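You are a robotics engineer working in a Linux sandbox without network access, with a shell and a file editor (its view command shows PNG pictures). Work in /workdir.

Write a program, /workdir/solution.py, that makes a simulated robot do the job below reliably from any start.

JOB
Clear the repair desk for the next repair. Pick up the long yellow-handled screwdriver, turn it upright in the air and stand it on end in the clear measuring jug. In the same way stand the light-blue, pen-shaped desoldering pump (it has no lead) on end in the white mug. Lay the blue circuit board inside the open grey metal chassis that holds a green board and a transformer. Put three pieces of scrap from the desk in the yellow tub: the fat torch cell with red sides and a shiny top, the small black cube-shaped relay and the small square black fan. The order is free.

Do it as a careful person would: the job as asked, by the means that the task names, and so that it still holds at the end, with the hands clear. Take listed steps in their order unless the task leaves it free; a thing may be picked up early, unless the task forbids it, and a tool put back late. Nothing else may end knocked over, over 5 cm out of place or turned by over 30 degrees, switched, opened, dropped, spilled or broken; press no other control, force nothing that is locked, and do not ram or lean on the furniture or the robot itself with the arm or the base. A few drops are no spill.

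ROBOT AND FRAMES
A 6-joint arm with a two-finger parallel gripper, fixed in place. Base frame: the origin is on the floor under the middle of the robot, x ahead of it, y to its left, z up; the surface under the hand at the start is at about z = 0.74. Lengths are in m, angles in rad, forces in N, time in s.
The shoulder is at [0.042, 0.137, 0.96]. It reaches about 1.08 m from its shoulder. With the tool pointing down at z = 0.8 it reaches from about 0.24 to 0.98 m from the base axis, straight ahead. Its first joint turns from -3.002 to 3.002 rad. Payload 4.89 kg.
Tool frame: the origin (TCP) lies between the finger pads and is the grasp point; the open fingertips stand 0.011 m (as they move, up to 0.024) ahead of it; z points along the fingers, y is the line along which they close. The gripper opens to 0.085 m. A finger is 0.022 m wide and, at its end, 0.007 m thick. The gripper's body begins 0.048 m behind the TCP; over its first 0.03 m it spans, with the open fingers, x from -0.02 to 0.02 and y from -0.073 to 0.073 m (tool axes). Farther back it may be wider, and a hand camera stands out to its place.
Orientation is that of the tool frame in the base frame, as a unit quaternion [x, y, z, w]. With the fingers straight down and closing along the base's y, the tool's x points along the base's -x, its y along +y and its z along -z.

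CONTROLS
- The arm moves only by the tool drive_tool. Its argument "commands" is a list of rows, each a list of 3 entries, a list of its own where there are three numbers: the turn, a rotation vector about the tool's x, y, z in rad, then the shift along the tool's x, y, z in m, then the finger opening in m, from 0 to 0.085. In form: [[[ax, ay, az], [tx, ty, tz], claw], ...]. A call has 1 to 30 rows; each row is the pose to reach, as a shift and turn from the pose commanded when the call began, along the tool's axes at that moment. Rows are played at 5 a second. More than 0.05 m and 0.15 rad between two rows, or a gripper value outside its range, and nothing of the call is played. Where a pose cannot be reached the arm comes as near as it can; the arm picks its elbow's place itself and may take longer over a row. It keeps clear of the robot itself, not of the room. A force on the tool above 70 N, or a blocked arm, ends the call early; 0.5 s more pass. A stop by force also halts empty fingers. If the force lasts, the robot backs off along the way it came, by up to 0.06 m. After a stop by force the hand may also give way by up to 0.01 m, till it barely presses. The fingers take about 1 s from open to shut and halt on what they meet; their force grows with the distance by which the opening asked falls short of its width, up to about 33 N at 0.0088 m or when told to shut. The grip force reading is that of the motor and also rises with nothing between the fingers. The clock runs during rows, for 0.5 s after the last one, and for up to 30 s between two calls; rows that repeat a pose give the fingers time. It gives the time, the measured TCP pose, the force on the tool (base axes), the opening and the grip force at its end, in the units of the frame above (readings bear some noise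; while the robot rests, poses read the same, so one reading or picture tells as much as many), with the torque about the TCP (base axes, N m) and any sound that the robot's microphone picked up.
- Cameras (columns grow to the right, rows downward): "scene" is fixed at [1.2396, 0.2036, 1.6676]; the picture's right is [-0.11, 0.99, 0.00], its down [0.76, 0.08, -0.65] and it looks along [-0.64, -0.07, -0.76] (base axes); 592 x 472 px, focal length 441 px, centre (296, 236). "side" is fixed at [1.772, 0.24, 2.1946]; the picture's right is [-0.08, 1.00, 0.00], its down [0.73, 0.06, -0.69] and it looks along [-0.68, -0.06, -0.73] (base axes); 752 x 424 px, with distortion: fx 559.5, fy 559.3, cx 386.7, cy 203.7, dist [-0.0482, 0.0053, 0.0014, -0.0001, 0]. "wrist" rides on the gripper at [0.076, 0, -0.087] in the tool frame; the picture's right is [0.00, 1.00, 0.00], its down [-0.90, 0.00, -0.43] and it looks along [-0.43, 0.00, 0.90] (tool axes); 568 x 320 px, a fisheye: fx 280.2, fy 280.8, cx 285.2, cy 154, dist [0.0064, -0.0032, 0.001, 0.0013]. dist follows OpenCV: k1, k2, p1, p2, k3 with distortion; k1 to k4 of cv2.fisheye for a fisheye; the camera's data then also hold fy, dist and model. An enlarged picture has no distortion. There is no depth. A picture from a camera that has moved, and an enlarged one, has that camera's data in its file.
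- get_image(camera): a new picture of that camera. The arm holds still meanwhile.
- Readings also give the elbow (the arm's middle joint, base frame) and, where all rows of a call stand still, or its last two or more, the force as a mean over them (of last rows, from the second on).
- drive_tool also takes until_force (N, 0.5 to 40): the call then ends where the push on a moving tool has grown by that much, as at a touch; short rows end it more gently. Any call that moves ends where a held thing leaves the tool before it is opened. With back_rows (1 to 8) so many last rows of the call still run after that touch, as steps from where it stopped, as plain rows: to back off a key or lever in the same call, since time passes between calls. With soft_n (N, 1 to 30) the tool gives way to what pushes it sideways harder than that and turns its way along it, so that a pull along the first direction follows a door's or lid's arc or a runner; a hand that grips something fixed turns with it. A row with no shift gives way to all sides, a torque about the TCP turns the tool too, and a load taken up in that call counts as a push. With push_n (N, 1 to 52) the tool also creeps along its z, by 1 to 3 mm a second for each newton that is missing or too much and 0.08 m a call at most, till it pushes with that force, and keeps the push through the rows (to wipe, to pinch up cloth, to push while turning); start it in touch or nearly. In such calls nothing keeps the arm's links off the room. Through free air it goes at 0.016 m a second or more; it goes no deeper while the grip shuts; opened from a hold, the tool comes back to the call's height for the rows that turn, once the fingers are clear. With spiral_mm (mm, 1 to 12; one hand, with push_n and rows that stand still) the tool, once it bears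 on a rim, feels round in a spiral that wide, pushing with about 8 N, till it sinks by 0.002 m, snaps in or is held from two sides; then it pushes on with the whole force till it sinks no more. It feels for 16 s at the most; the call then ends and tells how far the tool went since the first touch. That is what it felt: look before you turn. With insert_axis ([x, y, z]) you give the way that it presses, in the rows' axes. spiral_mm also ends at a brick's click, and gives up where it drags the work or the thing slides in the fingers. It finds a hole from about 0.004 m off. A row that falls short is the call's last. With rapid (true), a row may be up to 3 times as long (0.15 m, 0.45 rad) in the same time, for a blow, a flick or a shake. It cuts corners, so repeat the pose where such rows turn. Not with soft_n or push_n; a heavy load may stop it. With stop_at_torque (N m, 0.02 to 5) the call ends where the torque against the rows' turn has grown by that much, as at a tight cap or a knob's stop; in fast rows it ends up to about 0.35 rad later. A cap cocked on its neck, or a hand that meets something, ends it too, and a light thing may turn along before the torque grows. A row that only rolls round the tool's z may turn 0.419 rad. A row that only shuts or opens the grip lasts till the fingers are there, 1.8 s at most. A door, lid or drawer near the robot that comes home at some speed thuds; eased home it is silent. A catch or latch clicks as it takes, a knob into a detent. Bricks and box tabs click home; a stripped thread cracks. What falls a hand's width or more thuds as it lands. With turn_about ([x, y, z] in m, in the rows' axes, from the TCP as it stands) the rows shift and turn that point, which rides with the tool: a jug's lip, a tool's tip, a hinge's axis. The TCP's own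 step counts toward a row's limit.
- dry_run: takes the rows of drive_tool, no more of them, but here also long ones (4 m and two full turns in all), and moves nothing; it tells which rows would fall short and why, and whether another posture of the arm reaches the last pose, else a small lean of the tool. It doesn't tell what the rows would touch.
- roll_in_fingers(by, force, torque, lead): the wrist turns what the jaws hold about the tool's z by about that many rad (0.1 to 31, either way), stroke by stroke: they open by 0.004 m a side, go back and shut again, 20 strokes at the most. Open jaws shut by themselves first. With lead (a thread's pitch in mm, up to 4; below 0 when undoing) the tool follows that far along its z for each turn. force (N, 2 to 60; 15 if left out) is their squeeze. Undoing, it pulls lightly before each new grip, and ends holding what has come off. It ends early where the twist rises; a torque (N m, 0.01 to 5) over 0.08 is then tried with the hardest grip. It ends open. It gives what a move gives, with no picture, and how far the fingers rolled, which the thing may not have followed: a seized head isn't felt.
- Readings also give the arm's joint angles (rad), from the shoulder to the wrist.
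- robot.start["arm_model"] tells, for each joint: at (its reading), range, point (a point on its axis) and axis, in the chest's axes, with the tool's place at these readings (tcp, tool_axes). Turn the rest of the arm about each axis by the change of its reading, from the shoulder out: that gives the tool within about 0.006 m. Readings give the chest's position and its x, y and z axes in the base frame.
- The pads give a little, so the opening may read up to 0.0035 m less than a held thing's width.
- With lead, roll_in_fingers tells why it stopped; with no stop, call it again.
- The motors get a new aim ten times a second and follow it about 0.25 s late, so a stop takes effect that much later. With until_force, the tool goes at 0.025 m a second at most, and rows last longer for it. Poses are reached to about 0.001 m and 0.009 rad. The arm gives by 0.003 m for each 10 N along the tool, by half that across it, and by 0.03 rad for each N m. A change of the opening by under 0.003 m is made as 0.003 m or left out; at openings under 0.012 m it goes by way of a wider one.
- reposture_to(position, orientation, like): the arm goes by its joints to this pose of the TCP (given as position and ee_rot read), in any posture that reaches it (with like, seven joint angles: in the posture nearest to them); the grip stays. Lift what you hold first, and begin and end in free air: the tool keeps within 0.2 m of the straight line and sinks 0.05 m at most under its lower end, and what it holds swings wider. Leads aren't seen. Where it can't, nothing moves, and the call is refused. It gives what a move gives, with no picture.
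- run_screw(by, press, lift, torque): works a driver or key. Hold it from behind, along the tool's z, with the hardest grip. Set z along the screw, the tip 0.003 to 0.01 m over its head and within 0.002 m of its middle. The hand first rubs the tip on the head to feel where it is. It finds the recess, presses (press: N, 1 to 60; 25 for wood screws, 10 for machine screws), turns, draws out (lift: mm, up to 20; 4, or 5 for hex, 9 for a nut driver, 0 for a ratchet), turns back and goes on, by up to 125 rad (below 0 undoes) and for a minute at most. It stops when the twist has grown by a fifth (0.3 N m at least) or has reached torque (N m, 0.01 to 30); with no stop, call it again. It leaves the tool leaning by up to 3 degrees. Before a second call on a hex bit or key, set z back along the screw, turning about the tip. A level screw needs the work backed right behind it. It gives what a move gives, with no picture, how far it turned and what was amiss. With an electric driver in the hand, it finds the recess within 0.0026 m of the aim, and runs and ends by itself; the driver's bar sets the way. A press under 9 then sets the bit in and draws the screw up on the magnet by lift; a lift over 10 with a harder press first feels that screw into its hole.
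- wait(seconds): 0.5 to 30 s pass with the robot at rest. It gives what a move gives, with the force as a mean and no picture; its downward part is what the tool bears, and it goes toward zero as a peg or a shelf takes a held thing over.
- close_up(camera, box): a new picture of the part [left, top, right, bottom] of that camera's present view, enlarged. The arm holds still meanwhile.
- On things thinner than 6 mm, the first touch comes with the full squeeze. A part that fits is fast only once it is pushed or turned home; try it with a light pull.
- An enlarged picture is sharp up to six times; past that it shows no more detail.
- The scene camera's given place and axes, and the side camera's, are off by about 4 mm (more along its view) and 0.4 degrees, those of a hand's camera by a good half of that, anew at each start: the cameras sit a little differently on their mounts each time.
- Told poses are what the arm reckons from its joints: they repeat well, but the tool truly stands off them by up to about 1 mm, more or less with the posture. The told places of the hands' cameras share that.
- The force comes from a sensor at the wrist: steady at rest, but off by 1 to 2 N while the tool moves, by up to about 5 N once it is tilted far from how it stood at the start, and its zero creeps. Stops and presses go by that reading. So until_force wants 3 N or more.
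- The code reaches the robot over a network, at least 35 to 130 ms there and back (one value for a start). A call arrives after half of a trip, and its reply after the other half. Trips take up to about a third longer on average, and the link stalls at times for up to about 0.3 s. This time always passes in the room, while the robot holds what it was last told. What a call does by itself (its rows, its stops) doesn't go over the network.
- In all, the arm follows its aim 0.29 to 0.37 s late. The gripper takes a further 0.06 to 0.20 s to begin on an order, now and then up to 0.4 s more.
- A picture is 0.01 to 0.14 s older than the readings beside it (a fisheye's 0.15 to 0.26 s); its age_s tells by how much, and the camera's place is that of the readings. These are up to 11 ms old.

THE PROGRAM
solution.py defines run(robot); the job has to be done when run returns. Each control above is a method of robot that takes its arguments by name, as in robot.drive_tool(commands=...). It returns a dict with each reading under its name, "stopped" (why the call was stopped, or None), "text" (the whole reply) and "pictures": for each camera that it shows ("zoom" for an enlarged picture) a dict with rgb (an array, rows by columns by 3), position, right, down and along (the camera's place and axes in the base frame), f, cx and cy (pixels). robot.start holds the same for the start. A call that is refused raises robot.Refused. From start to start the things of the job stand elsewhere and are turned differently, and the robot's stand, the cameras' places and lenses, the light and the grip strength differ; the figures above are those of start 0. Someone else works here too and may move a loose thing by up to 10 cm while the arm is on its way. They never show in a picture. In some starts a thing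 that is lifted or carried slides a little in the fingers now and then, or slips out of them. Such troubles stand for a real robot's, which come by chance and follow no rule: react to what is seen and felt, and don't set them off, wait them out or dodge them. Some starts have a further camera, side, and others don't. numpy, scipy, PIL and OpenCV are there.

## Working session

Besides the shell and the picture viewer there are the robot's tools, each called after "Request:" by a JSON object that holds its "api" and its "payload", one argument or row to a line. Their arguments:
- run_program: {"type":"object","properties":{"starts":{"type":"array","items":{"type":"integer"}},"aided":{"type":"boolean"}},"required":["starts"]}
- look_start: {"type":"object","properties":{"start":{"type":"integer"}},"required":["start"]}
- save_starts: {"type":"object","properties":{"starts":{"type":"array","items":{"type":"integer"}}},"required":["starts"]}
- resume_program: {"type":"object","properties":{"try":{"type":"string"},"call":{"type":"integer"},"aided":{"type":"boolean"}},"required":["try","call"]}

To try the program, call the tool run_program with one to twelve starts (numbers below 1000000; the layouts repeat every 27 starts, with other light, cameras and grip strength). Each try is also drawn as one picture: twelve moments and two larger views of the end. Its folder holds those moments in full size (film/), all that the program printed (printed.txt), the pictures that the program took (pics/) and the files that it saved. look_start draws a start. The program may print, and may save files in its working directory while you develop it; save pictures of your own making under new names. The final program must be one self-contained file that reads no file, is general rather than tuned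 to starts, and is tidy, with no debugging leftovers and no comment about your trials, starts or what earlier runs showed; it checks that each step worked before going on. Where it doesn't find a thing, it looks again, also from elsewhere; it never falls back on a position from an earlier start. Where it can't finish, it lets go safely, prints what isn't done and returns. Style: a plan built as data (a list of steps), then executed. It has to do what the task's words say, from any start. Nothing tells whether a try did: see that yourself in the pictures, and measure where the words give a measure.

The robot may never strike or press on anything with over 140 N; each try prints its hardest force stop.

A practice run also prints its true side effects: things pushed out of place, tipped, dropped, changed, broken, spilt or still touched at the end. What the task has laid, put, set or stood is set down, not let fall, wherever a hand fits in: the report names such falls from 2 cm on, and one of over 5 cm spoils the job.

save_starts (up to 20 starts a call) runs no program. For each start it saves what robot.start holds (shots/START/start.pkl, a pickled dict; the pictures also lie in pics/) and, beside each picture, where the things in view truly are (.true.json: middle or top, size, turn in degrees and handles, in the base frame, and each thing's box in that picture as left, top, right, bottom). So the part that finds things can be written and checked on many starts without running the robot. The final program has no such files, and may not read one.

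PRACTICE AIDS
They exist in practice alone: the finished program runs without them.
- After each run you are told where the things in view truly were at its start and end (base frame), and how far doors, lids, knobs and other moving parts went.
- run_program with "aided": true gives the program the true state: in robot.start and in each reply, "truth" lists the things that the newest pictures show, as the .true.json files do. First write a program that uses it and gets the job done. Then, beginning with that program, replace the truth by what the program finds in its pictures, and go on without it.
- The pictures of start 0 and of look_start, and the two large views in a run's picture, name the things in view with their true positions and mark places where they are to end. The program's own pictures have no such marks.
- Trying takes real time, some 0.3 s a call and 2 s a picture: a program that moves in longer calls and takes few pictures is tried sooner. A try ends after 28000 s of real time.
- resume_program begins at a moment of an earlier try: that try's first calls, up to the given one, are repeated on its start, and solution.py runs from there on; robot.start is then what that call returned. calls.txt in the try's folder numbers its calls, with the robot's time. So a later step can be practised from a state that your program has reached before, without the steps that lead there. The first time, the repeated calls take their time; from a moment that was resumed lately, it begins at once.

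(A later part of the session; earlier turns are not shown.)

```bash
cd /workdir; cat src/a_head.py src/z_dev.py
```

```text
"""Clear the repair desk: find each thing in the pictures, carry it clear of the room and set it down in its place."""
from contextlib import contextmanager, suppress
from copy import copy
from dataclasses import dataclass, field
from functools import cached_property, partial
from operator import itemgetter

import cv2
import numpy as np
from scipy import ndimage
from scipy.spatial.transform import Rotation

DESK = 0.74
HIGH = 1.25
UP = np.array([0.0, 0.0, 1.0])
OPEN = 0.085
GRID = 0.005
RANDOM = np.random.default_rng(0)


class Setback(Exception):
    """A step did not go as it should; it may be tried again."""


class Blocked(Setback):
    """There is no clear way to a posture."""


class Missing(Setback):
    """A thing is not seen, from near by or anywhere on the desk."""


# ---------------------------------------------------------------- poses (4 x 4 matrices, or stacks of them)

def pose(position=(0, 0, 0), axes=np.eye(3)):
    position, axes = np.asarray(position, float), np.asarray(axes, float)
    out = np.zeros(np.broadcast_shapes(position.shape[:-1], axes.shape[:-2]) + (4, 4))
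    out[..., :3, :3], out[..., :3, 3], out[..., 3, 3] = axes, position, 1
    return out


def turn(axis, angle):
    """The pose that turns by angle about 'x', 'y' or 'z'."""
    vectors = np.multiply.outer(angle, np.eye(3)['xyz'.index(axis)])
    return pose(axes=Rotation.from_rotvec(vectors.reshape(-1, 3)).as_matrix().reshape(np.shape(angle) + (3, 3)))


def at(x, y, z=0.0):
    return pose(np.stack(np.broadcast_arrays(x, y, z), -1))


def twisted(vectors):
    return pose(axes=Rotation.from_rotvec(vectors).as_matrix())


def on_desk(x, y, yaw=0.0):
    return at(x, y, DESK) @ turn('z', yaw)


def inverse(frame):
    back = np.swapaxes(frame[..., :3, :3], -1, -2)
    return pose(-(back @ frame[..., :3, 3:])[..., 0], back)


def rotated(frame, vectors):
    return np.asarray(vectors, float) @ np.swapaxes(frame[..., :3, :3], -1, -2)


def placed(frame, points):
    origin = frame[..., :3, 3]
    return rotated(frame, points) + (origin if np.ndim(points) == 1 else origin[..., None, :])


def length(vectors):
    return np.sqrt(np.einsum('...i,...i', vectors, vectors))


def apart(frame, other):
    return length(frame[..., :3, 3] - other[..., :3, 3])


def alike(frame, other):
    return np.abs(frame - other).max() < 0.2 and apart(frame, other) < 0.02


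def unit(vectors):
    vectors = np.asarray(vectors, float)
    return vectors / np.maximum(length(vectors), 1e-9)[..., None]


def turn_vector(frame):
    return Rotation.from_matrix(frame[..., :3, :3]).as_rotvec()


def between(start, end, count):
    """Poses on the straight way from start (left out) to end."""
    change, share = inverse(start) @ end, np.arange(1, count + 1)[:, None] / count
    return start @ pose(share * change[:3, 3]) @ twisted(share * turn_vector(change))


def ramp(values, zero, one):
    return np.clip((values - zero) / (one - zero), 0, 1)


def mean_of(values, weights):
    return (values * weights).sum(-1) / (weights.sum(-1) + 1e-12)


def combinations(*choices):
    """Every combination of the choices, one flat array for each."""
    return [axis.ravel() for axis in np.meshgrid(*choices, indexing='ij')]


def round_angles(count):
    return np.arange(count) * 2 * np.pi / count




import json, pickle, time
META, T0 = [], time.process_time()
def fmt(x):
    if isinstance(x, (list, tuple, np.ndarray)): return '[' + ' '.join(fmt(y) for y in x) + ']'
    return ('%.3f' % x if abs(x) < 3 else '%.1f' % x) if isinstance(x, (float, np.floating)) else str(x)
def note(*a):
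    with open('log.txt', 'a') as f: f.write('%d #%d ' % (time.process_time() - T0, len(META) - 1) + ' '.join(fmt(x) for x in a) + '\n')
def shot_taken(cam, hand, reply):
    META.append(dict(tag='', cam=cam, t=hand.reading['t'], joints=hand.joints.tolist(), width=hand.width, truth=reply.get('truth', []), load=hand.load,
                     where={k: v.tolist() for k, v in {**hand.room.where, **{hand.load: f for _, f in hand.carried()}}.items()}))
    json.dump(META, open('meta.json', 'w'))
def dump(tag, scout):
    np.savez_compressed('clutter.npz', h=(scout.room.clutter.gaps == 0).sum(-1).astype(np.uint8), origin=scout.room.clutter.origin, shift=scout.scene_shift, wg=scout.wrist_gain, sg=scout.scene_gain)
def carry_log(hand, poses):
    if hand.load:
        with open('carry.txt', 'a') as f: f.write(json.dumps([hand.load, placed(np.array(poses) @ hand.held, hand.room.shapes[hand.load].middle).round(3).tolist()]) + '\n')
def variant(robot):
    note('LEAN', LEAN)
    if 'scene' not in robot.start.get('pictures', {}):
        a = robot.get_image(camera='scene'); b = robot.get_image(camera='wrist'); w = robot.wait(seconds=0.5)
        robot.start = {**robot.start, **w, 'pictures': {**a['pictures'], **b['pictures']}}
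```

```bash
cd /workdir && cat src/j_look.py
```

```text
# ---------------------------------------------------------------- looking

LIKELY, SEEN = 0.2, 0.33


class Scout:
    """Keeps the picture of the room up to date, moving the hand's camera to where it sees best."""

    def __init__(self, hand, room):
        self.hand, self.room = hand, room
        self.wrist_shift = self.scene_shift = np.eye(4)
        self.wrist_gain = self.scene_gain = 1.0
        self.overview = View(hand.robot.start['pictures']['scene'], body_spheres(hand.joints, hand.spheres()))
        balance([self.overview])

    def wrist_view(self):
        rows, columns = self.hand.robot.start['pictures']['wrist']['rgb'].shape[:2]
        view = self.hand.view('wrist', ((columns - rows) / 2, 0, (columns + rows) / 2, rows))
        view.frame, view.gain = view.frame @ self.wrist_shift, self.wrist_gain
        view.beside_robot[int(view.pixels([PALM], self.hand.measured)[0, 1]):] = 0
        return view

    def scene_views(self, points):
        """The fixed camera's view round these points, if it has one."""
        spots, size = self.overview.pixels(points), np.array(self.overview.free.shape[::-1])
        low, high = np.maximum(spots.min(0) - 25, 0), np.minimum(spots.max(0) + 25, size)
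        if (high - low).min() < 40:
            return []
        view = self.hand.view('scene', (*low, *high))
        view.frame, view.gain = self.scene_shift @ view.frame, self.scene_gain
        return [view]

    def sweep(self):
        """Views of the whole desk by the hand's camera and by the fixed one."""
        desk = self.room.desk or Desk([self.overview])
        postures, wrist = survey_postures(desk), []
        for joints in postures[::1 if self.hand.joints[0] < postures[:, 0].mean() else -1]:
            with suppress(Blocked):
                self.hand.go(joints)
                wrist.append(self.wrist_view())
        points = desk.points[desk.beyond < 0.1]
        spots = self.overview.pixels(points)
        quarter = (spots > np.median(spots, 0)) @ (1, 2)
        return wrist, [view for k in np.unique(quarter) for view in self.scene_views(points[quarter == k])]

    def survey(self):
        """Find everything: the things of the job, the tall fixtures and the clutter between them."""
        hand, room = self.hand, self.room
        hand.go(joints_for(hand.rest))
        room.where, self.wrist_shift, self.scene_shift = {}, np.eye(4), np.eye(4)
        wrist, scene = self.sweep()
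        self.wrist_gain, self.scene_gain = balance(wrist), balance(scene)
        self.align_wrist(wrist)
        room.desk = Desk(wrist + scene)
        self.locate(LOOSE[:5], wrist)
        self.align_scene(scene)
        self.locate_fixtures(wrist + scene)
        self.locate([name for name in LOOSE if name not in room.where], wrist + scene)
        room.at_first, room.clutter = dict(room.where), Clutter(wrist + scene, room.desk, room.solids())
        dump('survey', self)  # DEV

    def align_wrist(self, views):
        """Shift the hand's camera so that it sees the finger pads where they are."""
        def judge(frames, blur):
            return sum(view.agreement(PADS, view.frame @ inverse(CAMERA) @ frames, blur)[0] for view in views)

        for view in views:
            view.free = np.ones_like(view.free)
        if views:
            seen_at = climb(judge, np.eye(4), (0.004, 0.004, 0.004, 0, 0, 0), PADS.radius, 0.0003, 60)[0]
            self.wrist_shift = inverse(seen_at @ CAMERA) @ CAMERA
            note('wrist shift', self.wrist_shift[:3, 3] * 1000, judge(seen_at[None], 0.0003) / len(views))  # DEV
        for view in views:
            view.frame = view.frame @ self.wrist_shift

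    def align_scene(self, views):
        """Shift the fixed camera so that it sees the things where the hand's camera found them."""
        solids, middle = self.room.solids(), pose(self.room.desk.middle)

        def judge(frames, blur):
            return sum(score(shape, views, frames @ inverse(middle) @ frame, blur) for shape, frame in solids)

        if solids and views:
            self.scene_shift = middle @ inverse(climb(judge, middle, (0.008, 0.008, 0.002, 0, 0, 0.004), 0.6, 0.002)[0])
        for view in views:
            view.frame = self.scene_shift @ view.frame

    def locate(self, names, views):
        for name in names:
            for frame, _, _ in self.candidates(name, views)[:1]:
                self.room.where[name] = frame

    def locate_fixtures(self, views):
        """The cabinet stands along the back of the desk; the lamp's arm and the cleaner's nozzle point outward."""
        where, desk = self.room.where, self.room.desk
        for name, turns in (('lamp', 72), ('steam cleaner', 2)):
            for frame, _, _ in self.candidates(name, views)[:1]:
                frames = frame @ turn('z', round_angles(turns))
                where[name] = frames[np.argmax(frames[:, :3, 0] @ (frame[:3, 3] - desk.middle))]
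        spots, yaw = desk.back()
        views = [view.without(self.room.solids()) for view in views]
        for frame, mark in search(SHAPES['cabinet'], views, spots, 0.002, [yaw])[:1]:
            note('cabinet', frame[:2, 3], mark, yaw)  # DEV
            if mark > LIKELY:
                where['cabinet'] = frame

    def matches(self, name, views, ground, finest):
        """The frame, score and shape of each match, the best first; an upset thing may lie toppled or propped up."""
        shapes = [SHAPES[name]] + (TOPPLED.get(name, []) if name in self.room.upset else [])
        found = [(frame, mark, shape) for shape in shapes
                 for frame, mark in search(shape, views, likely_spots(shape, views, ground), finest)]
        found.sort(key=itemgetter(1), reverse=True)
        for frame, _, shape in found[:3] if name in self.room.upset and len(views) > 1 else ():
            judge, spread = partial(score, shape, views, least_sight=1.5), (0.012, 0.012, 0.015, 0.3, 0.3, 0.2)
            propped, mark = climb(judge, at(0, 0, 0.012) @ frame, spread, shape.radius, finest, 80)
            found.append((propped, mark - 0.06, shape))
        found.sort(key=itemgetter(1), reverse=True)
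        return [match for k, match in enumerate(found) if all(apart(match[0], other[0]) > 0.02 for other in found[:k])]

    def candidates(self, name, views):
        """Where on the whole desk the thing may be, the likeliest match first."""
        others = [solid for solid in self.room.solids((name,)) if not (solid[0].floor and name in self.room.upset)]
        views = [view.without(others + self.hand.carried()) for view in views]
        found = self.matches(name, views, self.room.desk.ground(0.25 if name in FIXTURES else 0.04), 0.002)
        note('cand', name, [(f[:2, 3], m) for f, m, _ in found[:3]])  # DEV
        return [match for match in found if match[1] > LIKELY]

    def look_at(self, name, earlier):
        for joints in look_postures(self.room, name, self.hand.joints, self.hand.spheres(), earlier)[:3]:
            with suppress(Blocked):
                self.hand.go(joints)
                return [self.wrist_view()]
        return []

    def unhidden(self, name, views):
        return [view.without(self.hand.carried() + self.room.in_front(name, view.eye)) for view in views]

    def look_near(self, name, radius):
        """Look for a thing round its last known place, from up to three sides; True once it is surely seen."""
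        room, views = self.room, []
        for needed in SHAPES[name].sure - np.array([0, 0.07, 0.125]):
            views += self.unhidden(name, self.look_at(name, views))
            found = self.matches(name, views, self.room.desk.ground(2.0, room.where[name][:3, 3], radius), 0.0012)
            note('near', name, len(views), [(f[:2, 3], m) for f, m, _ in found[:2]])  # DEV
            if found and found[0][1] > needed:
                frame, _, room.shapes[name] = found[0]
                far = apart(frame, room.where[name]) > 0.04
                room.move(name, pose(frame[:3, 3], room.where[name][:3, :3]) if name in VESSELS and not far else frame)
                return not far or self.look_near(name, 0.035)
        return False

    def inspect(self, name):
        """Find out exactly where a thing is, over the whole desk if need be."""
        room, last = self.room, self.room.where.get(name)
        if last is not None and self.look_near(name, 0.16):
            return
        if last is not None:
            room.move(name, last)
        found = self.candidates(name, sum(self.sweep(), []))[:3]
        for frame, _, _ in found:
            room.move(name, frame)
            if self.look_near(name, 0.07):
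                return
        if found:
            room.move(name, found[0][0])
        raise Missing(f'the {name} is not to be found')

    def track(self, name, views, allowed=0.009):
        """Correct a thing's place from the views that take it in; False if it has moved more than is allowed."""
        shape, frame = self.room.shapes[name], self.room.where[name]
        views = [view for view in self.unhidden(name, views) if view.agreement(shape, frame[None], 0.002)[2] > 0.3]
        spread = np.array([1, 1, 0, 0, 0, 10 * bool(shape.symmetry)])

        def judge(view, frames, blur):
            return score(shape, [view], frames, blur) - 3 * apart(frames, frame)

        for view in views:
            found, mark = max((climb(partial(judge, view), frame, doubt * spread, shape.radius, 0.001)
                               for doubt in (0.002, 0.004, 0.01)), key=itemgetter(1))
            note('track', name, [len(views)], (found - frame)[:2, 3] * 1000, mark)  # DEV
            if mark > SEEN and apart(found, frame) < allowed:
                if mark > SEEN + 0.07 and apart(view.frame, frame) < 0.6:
                    self.room.move(name, found)
                return True
        note('track', name, 'unseen' * (not views), [0], [0], 1)  # DEV
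        return not views

    def fit_load(self, views):
        """Correct how the held thing sits in the fingers; returns how far that moved any point of it.

        The fixed camera, whose aim is less exact, tells only how the thing is turned.
        """
        hand, views = self.hand, [copy(view) for view in views]
        (shape, before), tool = hand.carried()[0], hand.measured

        def judge(some, tools, blur):
            unlikely = 10 * apart(tools, tool) + 0.3 * length(turn_vector(inverse(tool) @ tools))
            return score(shape, some, tools @ hand.held, blur) - unlikely

        def best(some, *spread):
            return max((climb(partial(judge, some), tool, doubt * np.array(spread), 2 * shape.radius, 0.001, 60)
                        for doubt in (1, 4)), key=itemgetter(1))

        for view in views[1:]:
            view.frame = at(*(tool - best([view], 0.002, 0.002, 0.002, 0, 0.03, 0)[0])[:2, 3]) @ view.frame
        found, mark = best(views, 0.003, 0.0002, 0.003, 0.01, 0.06, 0.01)
        note('load', hand.load, (inverse(tool) @ found)[:3, 3] * 1000, turn_vector(inverse(tool) @ found), mark, judge(views, tool[None], 0.001)[0], hand.width)  # DEV
        if mark > max(SEEN, judge(views, tool[None], 0.001)[0] + 0.08):
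            hand.held = inverse(tool) @ found @ hand.held
        return length(placed(tool @ hand.held, shape.corners) - placed(before, shape.corners)).max()
```

```bash
cd /workdir && cat src/g_vision.py src/h_find.py
```

```text
# ---------------------------------------------------------------- seeing

class View:
    """An enlarged picture with its camera; the robot's own body, given as spheres, is masked out."""

    def __init__(self, shot, body):
        self.raw, self.gain = shot['rgb'], 1.0
        axes = Rotation.from_matrix(np.stack([shot['right'], shot['down'], shot['along']], -1)).as_matrix()
        self.frame = pose(shot['position'], axes)
        self.focus = shot['f']
        self.lens = np.array([[self.focus, 0, shot['cx'] - 0.5], [0, self.focus, shot['cy'] - 0.5], [0, 0, 1]])
        self.free = self.beside_robot = np.pad(np.ones(np.array(self.raw.shape[:2]) - 4, np.uint8), 2)
        depths = placed(inverse(self.frame), body[:, :3])[:, 2]
        for spot, radius, depth in zip(self.pixels(body[:, :3]), body[:, 3], depths):
            if depth > 0.045:
                size = 1.2 * self.focus * (radius + 0.003) / depth
                cv2.circle(self.free, (int(spot[0]), int(spot[1])), int(size), 0, -1)

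    @cached_property
    def rgb(self):
        return (self.gain * self.raw).astype(np.float32)

    @property
    def eye(self):
        return self.frame[:3, 3]

    def pixels(self, points, frames=np.eye(4)):
        """Where points, given in these frames, lie in the picture."""
        lens = (self.lens @ (inverse(self.frame) @ frames)[..., :3, :]).astype(np.float32)
        spots = np.asarray(points, np.float32) @ np.swapaxes(lens[..., :3], -1, -2) + lens[..., None, :, 3]
        return np.where(spots[..., 2:] > 0.02, spots[..., :2] / np.maximum(spots[..., 2:], 0.02), np.float32(-1))

    def cover(self, solids):
        """The pixels that these solids, each a shape and its frame, cover."""
        covered = np.zeros_like(self.beside_robot)
        for shape, frame in solids:
            points = shape.edges[0]
            points = points[placed(inverse(self.frame) @ frame, points)[:, 2] > 0.03]
            if len(points):
                cv2.fillConvexPoly(covered, cv2.convexHull(self.pixels(points, frame).astype(np.int32)), 1)
        return covered

    def without(self, solids, openings=()):
        """This view, from now on leaving out what these solids hide, other than through their openings."""
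        hidden = self.cover([(shape, frame) for shape, frame in solids if not shape.clear]) > self.cover(openings)
        self.free = self.beside_robot > hidden
        return self

    def cells(self, pixels):
        """Row and column indices of pixels, those outside the picture moved onto its border."""
        return tuple(np.clip(pixels[..., 1 - k] + 0.5, 0, self.free.shape[k] - 1).astype(int) for k in (0, 1))

    @cached_property
    def colours(self):
        """How far each pixel shows each of COLOURS, from 0 to 255."""
        smooth = cv2.GaussianBlur(self.rgb / 255, (0, 0), 0.8)
        hue, saturation, value = cv2.split(cv2.cvtColor(smooth, cv2.COLOR_RGB2HSV))
        chroma = saturation * value
        grey = ramp(chroma, 0.12, 0.07)
        strokes = cv2.morphologyEx(np.sqrt(value), cv2.MORPH_TOPHAT, np.ones((7, 7)))

        def tint(middle, spread, pale, full):
            off = np.abs((hue - middle + 180) % 360 - 180)
            return ramp(off, spread + 5, spread - 2) * ramp(saturation, pale, full) * ramp(chroma, 0.05, 0.1)

        maps = [0 * hue, tint(55, 10, 0.28, 0.45), tint(43, 12, 0.08, 0.16) * ramp(saturation, 0.52, 0.42),
                tint(140, 25, 0.15, 0.3), tint(190, 12, 0.35, 0.47), tint(223, 11, 0.18, 0.4),
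                tint(353, 13, 0.25, 0.42), grey * ramp(value, 0.58, 0.4),
                grey * (0.3 * ramp(value, 0.55, 0.4) + 0.7 * ramp(value, 0.38, 0.24)),
                ramp(value, 0.45, 0.65) * ramp(saturation, 0.25, 0.15),
                grey * ramp(cv2.dilate(strokes, np.ones((3, 3))), 0.03, 0.13)]
        return (255 * np.stack(maps, -1)).astype(np.uint8)

    @cached_property
    def edges(self):
        """Thin edges as the cosine and sine of twice their direction, in a pyramid of growing blur."""
        smooth = cv2.GaussianBlur(np.sqrt(self.rgb + 20), (0, 0), 1.0)
        dx, dy = (cv2.Scharr(smooth, -1, *order) / 32 for order in ((1, 0), (0, 1)))
        double = np.stack([(dy * dy - dx * dx).mean(-1), (-2 * dx * dy).mean(-1)], -1)
        size = np.sqrt(length(double))
        normal = np.arctan2(-double[..., 1], -double[..., 0]) / 2
        rows, columns = np.indices(size.shape, np.float32)
        sides = [cv2.remap(size, columns + way * np.cos(normal), rows + way * np.sin(normal), cv2.INTER_LINEAR)
                 for way in (-1, 1)]
        grain = np.percentile(size, 30) + 0.004
        strength = (size >= np.maximum(*sides)) * (0.7 * ramp(size, 1.5 * grain, 4 * grain) + 0.3 * ramp(size, 0, 0.6))
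        levels = [cv2.GaussianBlur((unit(double) * strength[..., None]).astype(np.float32), (0, 0), 1.2) * 2.9]
        while len(levels) < 6:
            levels.append(cv2.GaussianBlur(cv2.pyrDown(levels[-1]), (0, 0), 0.9) * 2)
        return levels

    def agreement(self, shape, frames, blur):
        """For each frame: how well the shape's edges and colours match the picture, and how much of it is in sight."""
        point, run, first, second, crease, colour = shape.edges
        eyes = placed(inverse(frames), self.eye)
        facing = [eyes @ normal.T > (point * normal).sum(-1) for normal in (first, second)]
        outline = facing[0] != facing[1]
        shown = np.where(outline, 1, crease * (facing[0] | shape.clear)).astype(np.float32)
        some = shown.any(0)
        spots = self.pixels(point[some], frames)
        along = self.pixels((point + run)[some], frames) - spots
        extent = length(along) + 1e-6
        weight = shown[:, some] * extent * self.free[self.cells(spots)]
        level = int(np.clip(np.round(np.log2(blur * self.focus / length(eyes - shape.middle).mean() / 1.2)), 0, 5))
        found = cv2.remap(self.edges[level], spots / 2 ** level, None, cv2.INTER_LINEAR)
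        x, y = along[..., 0], along[..., 1]
        match = np.clip((found[..., 0] * (x * x - y * y) + found[..., 1] * 2 * x * y) / extent ** 2, -0.3, 1.1)
        in_sight = mean_of(weight > 0, shown[:, some] * length(run[some]))

        outside = self.cells(self.pixels((point + max(0.003, blur) * unit(first + second))[some], frames))
        spilt = mean_of(self.colours[(*outside, colour[some])], weight * (outline & (colour > 0))[:, some])
        point, area, colour = shape.faces
        inside = self.cells(self.pixels(point, frames))
        area = np.maximum(eyes @ area.T - (point * area).sum(-1), 0) * self.free[inside]
        filled = mean_of(self.colours[(*inside, colour)], area)
        return mean_of(match, weight), (filled - 0.7 * spilt) / 255, in_sight


def balance(views):
    """Bring one camera's views of the desk to a standard brightness and the bright desk top to its grey."""
    if not views:
        return 1.0
    pixels = np.concatenate([view.raw[view.beside_robot > 0][::20] for view in views]) + 0.5
    brightness = pixels.mean(1)
    middle, low, high = np.percentile(brightness, (50, 78, 93))
    cast = np.where(pixels.max(1, keepdims=True) < 248, pixels / brightness[:, None] / (0.965, 1.02, 1.015), 1)
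    gain = 125 / middle / np.clip(np.median(cast[(brightness >= low) & (brightness <= high)], 0), 0.88, 1.12)
    for view in views:
        view.gain = gain
    return gain


# ---------------------------------------------------------------- finding things

def score(shape, views, frames, blur, least_sight=0.3):
    """The match of the shape at each of some frames that lie close together, over all views; 1 would be perfect."""
    total, sights = np.zeros(len(frames)), 0.0
    for view in views:
        if view.free[view.cells(view.pixels(shape.edges[0], frames[:4]))].any():
            edges, colours, in_sight = view.agreement(shape, frames, blur)
            total += in_sight * (0.55 * edges + 0.45 * colours if shape.parts[0].colour else 1.25 * edges)
            sights += in_sight
    return total / (np.maximum(sights, least_sight) + 0.08 * len(views))


def climb(judge, frame, spread, radius, finest, count=40):
    """Move the frame to where judge(frames, blur) is highest; spread gives the doubt along and about its own axes."""
    spread, centre, lever = np.array(spread, float), np.zeros(6), np.r_[1, 1, 1, [0.5 * radius] * 3]

    def moved(steps):
        return frame @ pose(steps[..., :3]) @ twisted(steps[..., 3:])

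    size = (spread * lever).max()
    while size > 0.3 * finest:
        steps = RANDOM.normal(size=(count // 2, 6)) * np.minimum(spread, size / lever)
        steps = centre + np.concatenate([steps, -steps])
        marks = judge(moved(steps), max(finest, min(0.6 * size, 0.2 * radius)))
        centre = np.average(steps[np.argsort(marks)[-4:]], 0, (1, 2, 4, 8))
        size *= 0.72
    return moved(centre), judge(moved(centre)[None], finest)[0]


def fit(shape, views, frame, doubt, finest):
    """The best frame on the desk near this one, however it is turned, and its score."""
    judge = partial(score, shape, views, least_sight=0.9)
    found = climb(judge, frame, (doubt, doubt, 0, 0, 0, 0.25 * bool(shape.symmetry)), shape.radius, finest)
    if not shape.symmetry:
        return found
    turned = found[0] @ turn('z', round_angles(72)[4:72 // shape.symmetry - 3])
    other = turned[judge(turned, 0.003).argmax()]
    return max(found, climb(judge, other, (0.006, 0.006, 0, 0, 0, 0.1), shape.radius, finest), key=itemgetter(1))


def likely_spots(shape, views, ground):
    """The best places, in a grid of desk points (NaN where barred), for the middle of the shape's main body."""
    body, inside = shape.parts[0], ~np.isnan(ground[..., 0])
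    foot, top = (ring[:, 2].mean() for ring in body.outline())
    points, levels = ground[inside], at(0, 0, np.arange(0.7 * top + 0.3 * foot, foot - 0.001, -0.08))
    votes, sights = np.zeros((2, len(levels), len(points)))
    for view in views:
        cells = view.cells(view.pixels(points, levels))
        if body.colour:
            votes += view.colours[(*cells, COLOURS.index(body.colour))] / 255 * view.free[cells]
            sights += view.free[cells]
            continue
        near = np.flatnonzero(view.free[cells][0])
        for some in np.array_split(near, 1 + len(near) // 2000) if len(near) else ():
            edges, _, in_sight = view.agreement(shape.rim, pose(points[some]), 0.004)
            votes[:, some] += edges * in_sight
            sights[:, some] += in_sight
    marks = np.zeros(inside.shape)
    marks[inside] = np.min(votes / (sights + 0.2 + 0.08 * len(views)), 0)
    if body.colour:
        size = 0.6 * body.top.min() / GRID
        marks = ndimage.gaussian_filter(marks, size) - 0.7 * ndimage.gaussian_filter(marks, 3 * size)
    peaks = inside & (marks > 0.01 + 0.15 * marks.max()) & (marks == ndimage.maximum_filter(marks, 5))
    count = 100 if shape.radius < 0.06 else 12
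    return [np.nanmean(ground, (0, 1)), *ground[peaks][np.argsort(-marks[peaks])[:count]]]


def search(shape, views, spots, finest, yaws=None):
    """The frames near these spots where the shape matches best, with their scores, the best first."""
    body = np.concatenate(shape.parts[0].outline())
    steps = np.linspace(-0.45, 0.45, 7) if shape.parts[0].colour else [0]
    x, y, yaw = combinations(steps, steps, yaws or round_angles(24)[:24 // (shape.symmetry or 24)])
    offsets = turn('z', yaw) @ pose(np.c_[x, y, 0 * x] * np.ptp(body, axis=0) - body.mean(0) * (1, 1, 0))
    guesses = []
    for spot in spots:
        marks = score(shape, views, pose(spot) @ offsets, 0.002 + 0.04 * shape.radius, 0.9)
        guesses += [(pose(spot) @ offsets[k], marks[k]) for k in np.argsort(-marks)[:1 + int(shape.radius / 0.07)]]
    guesses = sorted(guesses, key=itemgetter(1), reverse=True)[:8]
    found = [fit(shape, views, frame, 0.003 + 0.08 * shape.radius, finest)
             for frame, mark in guesses if mark > 0.6 * guesses[0][1]]
    return sorted(found, key=itemgetter(1), reverse=True)


class Desk:
    """The part of the desk top that lies within the arm's reach, told from the floor by its colour."""

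    def __init__(self, views):
        x, y = np.meshgrid(*[np.arange(-1.3, 1.4, GRID)] * 2, indexing='ij')
        self.points, votes = np.stack([x, y, 0 * x + DESK], -1), np.zeros(x.shape)
        for view in views:
            cells = view.cells(view.pixels(self.points))
            red, _, blue = np.moveaxis(cv2.blur(view.rgb, (5, 5))[cells], -1, 0)
            bright = blue > 0.4 * np.percentile(view.rgb[..., 2], 93)
            votes += view.beside_robot[cells] * np.where(blue > 0.92 * red, bright, -0.5)
        near = (length(self.points[..., :2] - SHOULDER[:2]) < 1.1) & (STAND[0].distance(self.points) > 0.08)
        plain = ndimage.binary_opening(near & (votes > 0), np.ones((7, 7)))
        patches = ndimage.label(ndimage.binary_dilation(plain, iterations=8))[0] * plain
        largest = np.argwhere(patches == 1 + np.bincount(patches.ravel(), minlength=2)[1:].argmax())
        if not len(largest):
            raise Setback('the desk is not to be seen')
        outline = cv2.convexHull(largest[:, ::-1].astype(np.int32))
        hull = cv2.fillConvexPoly(np.zeros(x.shape, np.uint8), outline, 1)
        self.beyond = GRID * (ndimage.distance_transform_edt(hull == 0) - ndimage.distance_transform_edt(hull))
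        self.middle = self.points[self.beyond < 0].mean(0)
        self.corners = self.points[tuple(cv2.approxPolyDP(outline, 5, True)[:, 0, ::-1].T)]

    def back(self):
        """Spots all over the far part of the desk, and the turn that sets a thing's y toward its front edge."""
        normals = np.cross(np.roll(self.corners, 1, 0) - self.corners, UP)
        normals *= np.sign(normals[0] @ (self.middle - self.corners[0]))
        facing_robot = np.maximum((normals * (self.corners + 0.15 * self.middle)).sum(1), 0)
        inward = unit(facing_robot @ normals)
        spots = self.ground(0.25)[::20, ::20].reshape(-1, 3)
        return spots[spots @ inward > (self.corners @ inward).min() + 0.5], np.arctan2(inward[0], -inward[1])

    def overhang(self, points):
        """How far these points lie beyond the desk's edge; below 0 over the desk."""
        return ndimage.map_coordinates(self.beyond, ((points - self.points[0, 0]) / GRID).T[:2], order=0, cval=1.0)

    def ground(self, margin, centre=SHOULDER, radius=2.0):
        """The grid points within a margin of the desk and a radius of the centre; NaN between them."""
        inside = (self.beyond < margin) & (length(self.points[..., :2] - centre[:2]) < radius)
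        return np.where(inside[..., None], self.points, np.nan)[ndimage.find_objects(inside.astype(int))[0]]


class Clutter:
    """The low things that have no shape of their own here: the space through which no view shows bare desk."""

    def __init__(self, views, desk, solids):
        ground = desk.ground(0.05)
        inside = ~np.isnan(ground[..., 0])
        self.origin = np.nanmin(ground, (0, 1))
        points = ground[inside][:, None] + np.outer(np.arange(20) * GRID, UP)
        votes = sum(self.evidence(view, desk, solids)[view.cells(view.pixels(points))] for view in views)
        filled = np.zeros(inside.shape + (46,), bool)
        filled[inside, :20] = np.cumprod(votes > 0, 1)
        filled = ndimage.binary_opening(filled, np.ones((2, 2, 1)))
        self.gaps = (GRID * ndimage.distance_transform_edt(~filled)).astype(np.float32)

    @staticmethod
    def evidence(view, desk, solids):
        """For each pixel: 1 where it shows an unknown thing on the desk, below 0 where bare desk, else 0."""
        smooth = cv2.GaussianBlur(np.log(view.rgb + 20), (0, 0), 1.3)
        steep = length(cv2.morphologyEx(smooth, cv2.MORPH_GRADIENT, np.ones((5, 5)))) > 0.12
        tinted = view.colours[..., 1:COLOURS.index('slate')].max(-1) > 128
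        patches = ndimage.label(~steep & ~tinted & (view.rgb[..., 2] > 50))[0]
        bare = (patches > 0) & (np.bincount(patches.ravel())[patches] > 4000)
        bare = cv2.erode(cv2.dilate(bare.astype(np.uint8), np.ones((15, 15))), np.ones((7, 7)))
        spots = view.pixels(desk.points[desk.beyond < -0.02]).astype(np.int32)
        spots, on_top = spots[(spots != -1).any(1)], np.zeros_like(bare)
        if len(spots):
            cv2.fillConvexPoly(on_top, cv2.convexHull(spots), 1)
        unknown = cv2.dilate(view.cover(solids), np.ones((17, 17))) == 0
        return (on_top & view.beside_robot) * np.where(bare, -3, unknown.astype(int))

    def distance(self, points):
        return ndimage.map_coordinates(self.gaps, ((points - self.origin) / GRID).T, order=1, cval=0.2)
```

```bash
cd /workdir && for d in runs/03[56]_start*; do echo -n "$d "; grep -m1 'cand relay' $d/log.txt | cut -c1-8 | tr '\n' ' '; grep -A1 -m1 'cand relay' $d/log.txt | tail -1 | cut -c1-40; done; ls -la --time-style=full-iso runs/036_start1046 runs/036_start1054 runs/036_start1046/pics | head -70; cat ts.py; free -m; cat /sys/fs/cgroup/memory.events /sys/fs/cgroup/memory.max /sys/fs/cgroup/memory.peak 2>/dev/null
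```

```text
runs/035_start1032 40 #15 c 42 #16 near chassis 1 [[[0.430 -0.244] 0
runs/035_start1033 39 #15 c 42 #16 near chassis 1 [[[0.362 0.013] 0.
runs/035_start1034 37 #15 c 40 #16 near chassis 1 [[[0.409 -0.435] 0
runs/035_start1035 37 #15 c 39 #16 near chassis 1 [[[0.564 0.088] 0.
runs/035_start1036 37 #15 c 40 #16 near chassis 1 [[[0.104 -0.548] 0
runs/035_start1037 38 #15 c 40 #16 near chassis 1 [[[0.437 0.120] 0.
runs/035_start1038 38 #15 c 41 #16 near chassis 1 [[[0.428 0.113] 0.
runs/035_start1039 38 #15 c 41 #16 near chassis 1 [[[0.496 0.070] 0.
runs/035_start1040 40 #15 c 43 #16 near chassis 1 [[[0.361 0.015] 0.
runs/035_start1041 39 #15 c 42 #16 near chassis 1 [[[0.562 0.087] 0.
runs/036_start1042 36 #15 c 38 #16 near chassis 1 [[[0.410 -0.135] 0
runs/036_start1043 42 #15 c 45 #16 near chassis 1 [[[0.417 0.028] 0.
runs/036_start1044 39 #15 c 42 #16 near chassis 1 [[[0.331 -0.278] 0
runs/036_start1045 37 #15 c 40 #16 near chassis 1 [[[0.436 -0.322] 0
runs/036_start1046 41 #15 c 41 #15 cand relay [[[0.700 0.718] 0.632]
runs/036_start1047 38 #15 c 41 #16 near chassis 1 [[[0.454 0.124] 0.
runs/036_start1048 37 #15 c 39 #16 near chassis 1 [[[0.521 -0.057] 0
runs/036_start1049 36 #15 c 41 #16 near chassis 1 [[[0.375 -0.268] 0
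runs/036_start1050 36 #15 c 41 #16 near chassis 1 [[[0.519 0.085] 0.
runs/036_start1052 42 #15 c 45 #16 near chassis 1 [[[0.538 0.162] 0.
runs/036_start1053 36 #15 c 42 #16 near chassis 1 [[[0.363 -0.087] 0
runs/036_start1054 36 #15 c 36 #15 cand relay [[[0.397 -0.926] 0.599
runs/036_start1046:
total 1456
drwxr-xr-x   4 agent agent    4096 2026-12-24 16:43:47.749104897 +0000 .
drwxr-xr-x 131 agent agent    4096 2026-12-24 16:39:28.165095410 +0000 ..
-rw-r--r--   1 agent agent     563 1970-01-01 00:00:00.000000000 +0000 calls.txt
drwxr-xr-x   2 agent agent    4096 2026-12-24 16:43:47.709104896 +0000 film
-rw-r--r--   1 agent agent 1363029 1970-01-01 00:00:00.000000000 +0000 film.png
-rw-r--r--   1 agent agent     657 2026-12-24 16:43:29.969104247 +0000 log.txt
-rw-r--r--   1 agent agent    2410 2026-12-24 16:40:43.945521373 +0000 meta.json
drwxr-xr-x   2 agent agent    4096 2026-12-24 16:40:43.893733466 +0000 pics
-rw-r--r--   1 agent agent       0 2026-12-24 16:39:25.436635993 +0000 printed.txt
-rw-r--r--   1 agent agent   97159 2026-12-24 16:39:24.917590724 +0000 solution.py

runs/036_start1046/pics:
total 8540
drwxr-xr-x 2 agent agent   4096 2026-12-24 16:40:43.893733466 +0000 .
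drwxr-xr-x 4 agent agent   4096 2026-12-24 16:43:47.749104897 +0000 ..
-rw-r--r-- 1 agent agent    197 1970-01-01 00:00:00.000000000 +0000 000_scene.json
-rw-r--r-- 1 agent agent 483711 1970-01-01 00:00:00.000000000 +0000 000_scene.png
-rw-r--r-- 1 agent agent    275 1970-01-01 00:00:00.000000000 +0000 000_side.json
-rw-r--r-- 1 agent agent 489429 1970-01-01 00:00:00.000000000 +0000 000_side.png
-rw-r--r-- 1 agent agent    271 1970-01-01 00:00:00.000000000 +0000 000_wrist.json
-rw-r--r-- 1 agent agent 290800 1970-01-01 00:00:00.000000000 +0000 000_wrist.png
-rw-r--r-- 1 agent agent    197 1970-01-01 00:00:00.000000000 +0000 004_zoom.json
-rw-r--r-- 1 agent agent 467644 1970-01-01 00:00:00.000000000 +0000 004_zoom.png
-rw-r--r-- 1 agent agent    198 1970-01-01 00:00:00.000000000 +0000 006_zoom.json
-rw-r--r-- 1 agent agent 465445 1970-01-01 00:00:00.000000000 +0000 006_zoom.png
-rw-r--r-- 1 agent agent    197 1970-01-01 00:00:00.000000000 +0000 009_zoom.json
-rw-r--r-- 1 agent agent 448854 1970-01-01 00:00:00.000000000 +0000 009_zoom.png
-rw-r--r-- 1 agent agent    195 1970-01-01 00:00:00.000000000 +0000 011_zoom.json
-rw-r--r-- 1 agent agent 455719 1970-01-01 00:00:00.000000000 +0000 011_zoom.png
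-rw-r--r-- 1 agent agent    197 1970-01-01 00:00:00.000000000 +0000 014_zoom.json
-rw-r--r-- 1 agent agent 451902 1970-01-01 00:00:00.000000000 +0000 014_zoom.png
-rw-r--r-- 1 agent agent    197 1970-01-01 00:00:00.000000000 +0000 016_zoom.json
-rw-r--r-- 1 agent agent 463762 1970-01-01 00:00:00.000000000 +0000 016_zoom.png
-rw-r--r-- 1 agent agent    197 1970-01-01 00:00:00.000000000 +0000 019_zoom.json
-rw-r--r-- 1 agent agent 465897 1970-01-01 00:00:00.000000000 +0000 019_zoom.png
-rw-r--r-- 1 agent agent    197 1970-01-01 00:00:00.000000000 +0000 021_zoom.json
-rw-r--r-- 1 agent agent 481315 1970-01-01 00:00:00.000000000 +0000 021_zoom.png
-rw-r--r-- 1 agent agent    194 1970-01-01 00:00:00.000000000 +0000 024_zoom.json
-rw-r--r-- 1 agent agent 467539 1970-01-01 00:00:00.000000000 +0000 024_zoom.png
-rw-r--r-- 1 agent agent    197 1970-01-01 00:00:00.000000000 +0000 026_zoom.json
-rw-r--r-- 1 agent agent 489740 1970-01-01 00:00:00.000000000 +0000 026_zoom.png
-rw-r--r-- 1 agent agent    201 1970-01-01 00:00:00.000000000 +0000 029_zoom.json
-rw-r--r-- 1 agent agent 472425 1970-01-01 00:00:00.000000000 +0000 029_zoom.png
-rw-r--r-- 1 agent agent    198 1970-01-01 00:00:00.000000000 +0000 031_zoom.json
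-rw-r--r-- 1 agent agent 464229 1970-01-01 00:00:00.000000000 +0000 031_zoom.png
-rw-r--r-- 1 agent agent    197 1970-01-01 00:00:00.000000000 +0000 032_zoom.json
-rw-r--r-- 1 agent agent 453419 1970-01-01 00:00:00.000000000 +0000 032_zoom.png
-rw-r--r-- 1 agent agent    197 1970-01-01 00:00:00.000000000 +0000 033_zoom.json
-rw-r--r-- 1 agent agent 444499 1970-01-01 00:00:00.000000000 +0000 033_zoom.png
-rw-r--r-- 1 agent agent    196 1970-01-01 00:00:00.000000000 +0000 034_zoom.json
-rw-r--r-- 1 agent agent 429843 1970-01-01 00:00:00.000000000 +0000 034_zoom.png
-rw-r--r-- 1 agent agent    193 1970-01-01 00:00:00.000000000 +0000 035_zoom.json
-rw-r--r-- 1 agent agent 431326 1970-01-01 00:00:00.000000000 +0000 035_zoom.png

runs/036_start1054:
total 1492
drwxr-xr-x   4 agent agent    4096 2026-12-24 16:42:20.973101726 +0000 .
drwxr-xr-x 131 agent agent    4096 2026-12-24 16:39:28.165095410 +0000 ..
-rw-r--r--   1 agent agent     563 1970-01-01 00:00:00.000000000 +0000 calls.txt
drwxr-xr-x   2 agent agent    4096 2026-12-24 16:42:20.701101716 +0000 film
-rw-r--r--   1 agent agent 1397275 1970-01-01 00:00:00.000000000 +0000 film.png
-rw-r--r--   1 agent agent     714 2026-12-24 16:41:17.193099395 +0000 log.txt
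-rw-r--r--   1 agent agent    2425 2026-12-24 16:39:31.057546878 +0000 meta.json
drwxr-xr-x   2 agent agent    4096 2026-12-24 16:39:30.988755692 +0000 pics
-rw-r--r--   1 agent agent       0 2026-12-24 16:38:16.080979137 +0000 printed.txt
-rw-r--r--   1 agent agent   97159 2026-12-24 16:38:15.571066057 +0000 solution.py
# offline survey on saved runs: ts.py part nparts [globs]
from tvlib import *
import lib,types
R=sorted(sum([glob.glob('runs/'+a+'*') for a in (sys.argv[3:] or ['012','015','018'])],[]))
for run in R[int(sys.argv[1])::int(sys.argv[2])]:
    s=int(run.split('start')[1]); m=json.load(open(run+'/meta.json')); F=sorted(glob.glob(run+'/pics/*zoom.png')); N=[]
    lib.note=lambda *a:N.append(a); lib.dump=lambda *a:None
    n=next(k for k in range(1,30) if m[k]['cam']=='scene')+4
    V=[View(common.loadpic(F[k]),body_spheres(np.array(m[k]['joints']),hand_spheres(min(m[k]['width'],.085)))) for k in range(n)]
    Wr=[v for v,x in zip(V,m) if x['cam']=='wrist']; Sc=V[len(Wr):]
    for v,x in zip(Wr,m): v.beside_robot[int(v.pixels([PALM],tool_pose(np.array(x['joints'])))[0,1]):]=0
    S=Scout.__new__(Scout); S.room=Room(); S.hand=types.SimpleNamespace(go=lambda *a:None,rest=np.eye(4),aim=np.eye(4),carried=lambda:[]); S.wrist_shift=S.scene_shift=np.eye(4); S.sweep=lambda:(Wr,Sc)
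    t=time.time(); S.survey(); T=tframes([list(common.truth(k).values()) for k in range(s%27,40,27)]+[x['truth'] for x in m[:n]],s%27); o=[]
    for a in N:
        if a[0]=='cand': nm=a[1]; mk=[x[1] for x in a[2]]+[0]
        elif a[0]=='cabinet': nm='cabinet'; mk=[a[2],0]
        else: continue
        e=1000*apart(S.room.where[nm],T[nm]) if nm in S.room.where and nm in T else -1
        o.append('%s%d'%(nm[:2],100*mk[0])+('/%d'%(100*mk[1]) if mk[1]>mk[0]-.17 else '')+('(**%dmm)'%e if e>12 or e<0 else ''))
    print(run[5:].replace('start',''),' '.join(o),'%ds'%(time.time()-t),flush=True)
               total        used        free      shared  buff/cache   available
Mem:            3984         294        3734          13         161        3690
Swap:              0           0           0
```

```bash
cd /workdir && python lg.py 036_1045 -v | cut -c1-170 | head -150
```

```text
== 036_start1045 lean 0.050 
#15 cabinet [1.082 .135] .451 1.589
#17 grasp [-.125 -.000 -.992] .082 .561 .837
#20 shut board .054 [-.600 .000 3.3]
#20 stop 95.8 row 4: the held thing left the tool [.000 -.300 -.600] [.865 -.391 .800] .033
#20 SETBACK 97.4 the board slipped out of the fingers
#22 grasp [.125 .000 -.992] .082 .374 1.761
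#25 shut board .054 [-.600 .400 3.5]
#26 load board [.585 -.525 .219] [.035 -.021 -.004] .556 .448 .054
#26 placing .732 [.060 -.048 .004] [.003 -.003 1.000] .008 [.144 .035 -.989]
#27 load board [-1.095 -.459 .651] [.028 -.020 .005] .592 .440 .054
#27 stop 147.4 row 22: force [-.400 .200 2.000] [.478 -.255 .771] .054
#27 down .000 [-.400 .200 2.000]
#29 done? board .657 [.061 -.047 .007] [.069 .023 .997]
#29 DONE board 151.8
#31 grasp [-.475 .140 -.869] .071 5.1 1.297
#31 SLIDE fan 4.4 .591 [-.079 -.044]
#34 slid [.400 .600 -.800]
#36 grasp [-.366 .000 -.931] .083 .240 1.473
#39 shut fan .060 [.400 .200 .000]
#40 load fan [-.599 -2.100 1.065] [.016 -.009 -.000] .560 .433 .060
#40 placing 1.304 [.008 -.011 .030] [-.365 -.033 .931] .004 [.008 -.019 -1.000]
#40 stop 228.8 row 11: the held thing left the tool [.300 -.100 -.100] [.838 -.367 .951] .002
#40 SETBACK 230.4 the fan slipped out of the fingers
#42 grasp [-.000 .000 -1.000] .083 .573 1.652
#44 track fan [1] [.015 .029] .423
#45 track fan [1] [.601 .570] .204
#45 SETBACK 262.4 the fan has been moved
#48 grasp [-.000 .000 -1.000] .083 1.206 1.585
#50 track fan [1] [.015 -.150] .425
#51 track fan [1] [.542 .306] .205
#51 SETBACK 308.7 the fan has been moved
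#53 grasp [.000 .000 -1.000] .083 1.667 1.585
#56 shut fan .060 [-.300 -.400 3.7]
#56 stop 336.4 row 7: the held thing left the tool [.100 .100 -.700] [.844 -.400 .816] .037
#56 SETBACK 337.9 the fan slipped out of the fingers
#58 grasp [.125 .000 -.992] .057 .127 .571
#60 track cell [1] [-9.0 -13.1] .010
#60 SETBACK 366.4 the cell has been moved
#63 grasp [-.000 .000 -1.000] .057 .063 .589
#66 shut cell .034 [.500 -.400 .000]
#67 load cell [-.935 -.722 2.161] [.006 -.008 .009] .734 .635 .034
#67 placing .571 [-.001 -.003 .004] [-.007 .013 1.000] .014 [-.007 .013 -1.000]
#68 load cell [-.792 .039 .253] [-.016 .007 .011] .564 .526 .033
#68 stop 417.8 row 23: force [.800 .200 -.500] [.748 -.358 .801] .033
#68 down -.002 [.800 .200 -.500]
#70 done? cell .557 [-.006 -.003 .003] [-.008 .001 1.000]
#70 DONE cell 422.2
#72 grasp [-.000 .000 -1.000] .046 .099 1.711
#75 shut relay .022 [.400 -.100 -.500]
#76 load relay [-1.538 .153 1.433] [-.012 .008 .007] .528 .491 .022
#76 placing 1.837 [.033 .005 .033] [.037 .043 .998] .004 [-.033 .049 -.998]
#77 load relay [-.786 .763 1.404] [-.025 .006 .018] .556 .488 .022
#77 down -.004 [.400 -.600 -.200]
#79 done? relay .599 [.024 .006 .024] [-.958 -.095 .272]
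#79 DONE relay 468.4
#81 grasp [.293 -.140 -.946] .035 4.0 .132
#81 SLIDE screwdriver 3.3 .001 [-.019 .041]
#84 shut screwdriver .006 [.100 .000 .200]
#84 slid [.100 -.700 -.300]
#86 grasp [.389 .000 -.921] .047 .245 .111
#89 shut screwdriver .024 [.100 .300 1.100]
#91 load screwdriver [-.462 -.119 -.443] [-.010 .003 .001] .648 .609 .024
#91 placing .122 [-.007 .007 .105] [-1.000 -.000 -.000] .012 [-.920 -.003 -.391]
#93 load screwdriver [1.703 .225 .287] [-.022 .014 .003] .694 .573 .024
#93 track jug [1] [1.334 5.9] .406
#93 stop 544.5 row 18: force [.000 2.600 -.500] [.845 -.201 .933] .024
#93 down .000 [.000 2.600 -.500]
#95 done? screwdriver .773 [-.024 .023 .106] [-1.000 .009 -.010]
#95 DONE screwdriver 552.1
#97 grasp [.296 .000 -.955] .043 .295 .338
#100 shut pump .019 [.200 .100 1.700]
#102 load pump [-.416 1.624 -.555] [-.032 .004 -.016] .725 .564 .019
#102 placing .331 [.009 -.002 .097] [-1.000 .000 -.000] .012 [-.956 .005 -.292]
#104 load pump [-.078 -.185 .627] [.003 -.024 .015] .681 .575 .019
#104 stop 595.1 row 27: force [-.100 2.000 .000] [.497 -.125 .885] .019
#104 down .002 [-.100 2.000 .000]
#106 done? pump .758 [.011 -.004 .097] [-.993 .016 -.114]
#106 DONE pump 602.0
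#108 grasp [-.125 .000 -.992] .083 1.451 3.0
#108 grasp [.365 -.070 -.928] .071 1.742 3.1
#108 grasp [-.365 .070 -.928] .071 1.790 3.6
#111 track fan [1] [-.287 -.543] .364
#111 shut fan .060 [.100 .500 .300]
#112 load fan [-.958 -1.638 2.396] [.001 .004 .103] .462 .387 .059
#112 placing 3.0 [-.010 .005 .045] [-.305 -.003 .952] .008 [.184 -.005 -.983]
#113 load fan [.652 -2.379 .250] [-.025 .006 .068] .448 .360 .059
#113 placing 3.4 [-.007 -.003 .045] [.014 .014 1.000] .010 [-.144 -.023 -.989]
#114 load fan [-1.681 -.008 1.816] [.023 .016 .098] .515 .466 .059
#114 stop 657.0 row 19: force [.200 .200 .000] [.745 -.353 .832] .059
#114 down .020 [.200 .200 .000]
#116 load fan [-1.016 .546 .796] [.018 .011 .088] .502 .480 .059
#116 placing 3.1 [-.007 -.001 .046] [-.034 .048 .998] .010 [-.098 .014 -.995]
#117 load fan [2.770 .102 4.4] [-.021 .003 .107] .367 .192 .058
#117 placing 2.874 [-.007 -.002 .045] [-.007 -.000 1.000] .012 [-.120 -.070 -.990]
#118 load fan [-.287 -.200 1.012] [-.007 -.017 .033] .483 .446 .058
#118 stop 681.0 row 18: force [-.200 .200 .600] [.749 -.355 .838] .058
#118 down .023 [-.200 .200 .600]
#120 load fan [-.233 .108 .557] [.018 -.012 .035] .496 .485 .058
#120 placing 3.3 [-.009 .007 .044] [-.178 .058 .982] .012 [.039 .017 -.999]
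#121 load fan [-2.544 .811 2.204] [.090 -.023 .093] .476 .389 .058
#121 placing 2.997 [-.015 -.002 .045] [-.138 -.126 .982] .010 [.067 -.076 -.995]
#122 load fan [-.007 -.295 .364] [.013 .001 -.000] .597 .569 .058
#122 stop 706.4 row 19: force [-.400 1.000 .800] [.749 -.338 .835] .058
#122 down .019 [-.400 1.000 .800]
#123 SETBACK 712.1 the fan does not go into the tub
#123 stop 720.5 row 13: force [-.200 .800 -.500] [.847 -.405 .777] .058
#123 stop 721.6 row 2: forcee [.000 .300 .200] [.847 -.405 .776] .058
#126 near fan 2 [[[.848 -.405] .446] [[.833 -.424] .223]]
#127 near fan 3 [[[.850 -.407] .476] [[.711 -.532] .196]]
#127 grasp [-.124 .070 -.990] .071 1.451 3.1
#127 grasp [.124 -.070 -.990] .071 1.495 3.3
#130 shut fan .061 [-.100 .600 .400]
#131 load fan [-.864 1.183 1.420] [-.001 .011 -.008] .534 .478 .061
#131 placing 3.2 [-.009 -.001 .045] [-.047 .011 .999] .010 [-.115 .023 -.993]
#132 load fan [-.089 .491 .789] [-.002 .011 -.008] .549 .512 .061
#132 track tub [1] [3.4 -5.4] .580
#132 stop 796.2 row 18: force [.300 .800 .600] [.754 -.351 .832] .060
#132 down .021 [.300 .800 .600]
#134 load fan [.219 .539 1.241] [.008 .006 -.037] .504 .434 .060
#134 placing 2.895 [-.009 -.003 .045] [-.010 .005 1.000] .008 [-.120 .060 -.991]
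#135 load fan [.374 -.118 .951] [-.028 .020 -.053] .524 .451 .060
#135 stop 812.5 row 18: force [.300 -.100 .400] [.751 -.351 .833] .059
#135 down .022 [.300 -.100 .400]
#137 load fan [.241 -.199 2.234] [-.062 .015 -.163] .472 .290 .059
#137 placing 3.1 [-.009 -.010 .047] [-.013 .224 .974] .014 [.088 -.020 -.996]
#138 load fan [-.327 -.321 .667] [-.008 .000 -.004] .545 .535 .059
#138 stop 827.8 row 19: force [-.100 .500 .300] [.736 -.352 .832] .059
#138 down .017 [-.100 .500 .300]
#139 SETBACK 832.8 the fan does not go into the tub
#141 grasp [-.000 .070 -.998] .083 1.929 3.1
#144 shut fan .061 [-.300 .200 -.300]
#145 load fan [-.777 1.221 1.284] [-.004 .006 .002] .543 .453 .061
#145 placing 3.1 [-.007 -.002 .045] [-.001 .018 1.000] .006 [-.004 .086 -.996]
#146 load fan [-.456 -.091 .394] [.001 .004 .005] .571 .569 .061
#146 stop 885.5 row 19: force [-.400 .200 .400] [.749 -.352 .831] .061
#146 down .020 [-.400 .200 .400]
#148 load fan [-.177 -.212 -.098] [.010 -.004 .003] .584 .573 .061
#148 placing 3.0 [-.008 -.001 .046] [.065 -.002 .998] .008 [-.070 .066 -.995]
#149 load fan [-.211 -.461 .034] [.000 -.004 .003] .581 .558 .061
#149 stop 903.2 row 19: force [-.300 .100 .200] [.746 -.352 .831] .060
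#149 down .019 [-.300 .100 .200]
#151 load fan [-.502 -.314 .234] [.001 .001 .004] .564 .554 .060
#151 placing 3.3 [-.007 -.002 .046] [.029 -.010 1.000] .010 [-.035 .058 -.998]
#152 load fan [-.334 -.179 .064] [-.006 .010 -.004] .563 .544 .060
#152 stop 918.7 row 18: force [-.300 .200 .100] [.746 -.353 .831] .060
#152 down .019 [-.300 .200 .100]
#153 SETBACK 924.4 the fan does not go into the tub
#156 near fan 2 [[[.850 -.402] .415] [[.712 -.531] .213]]
#157 near fan 3 [[[.853 -.404] .437] [[.991 -.479] .193]]
```

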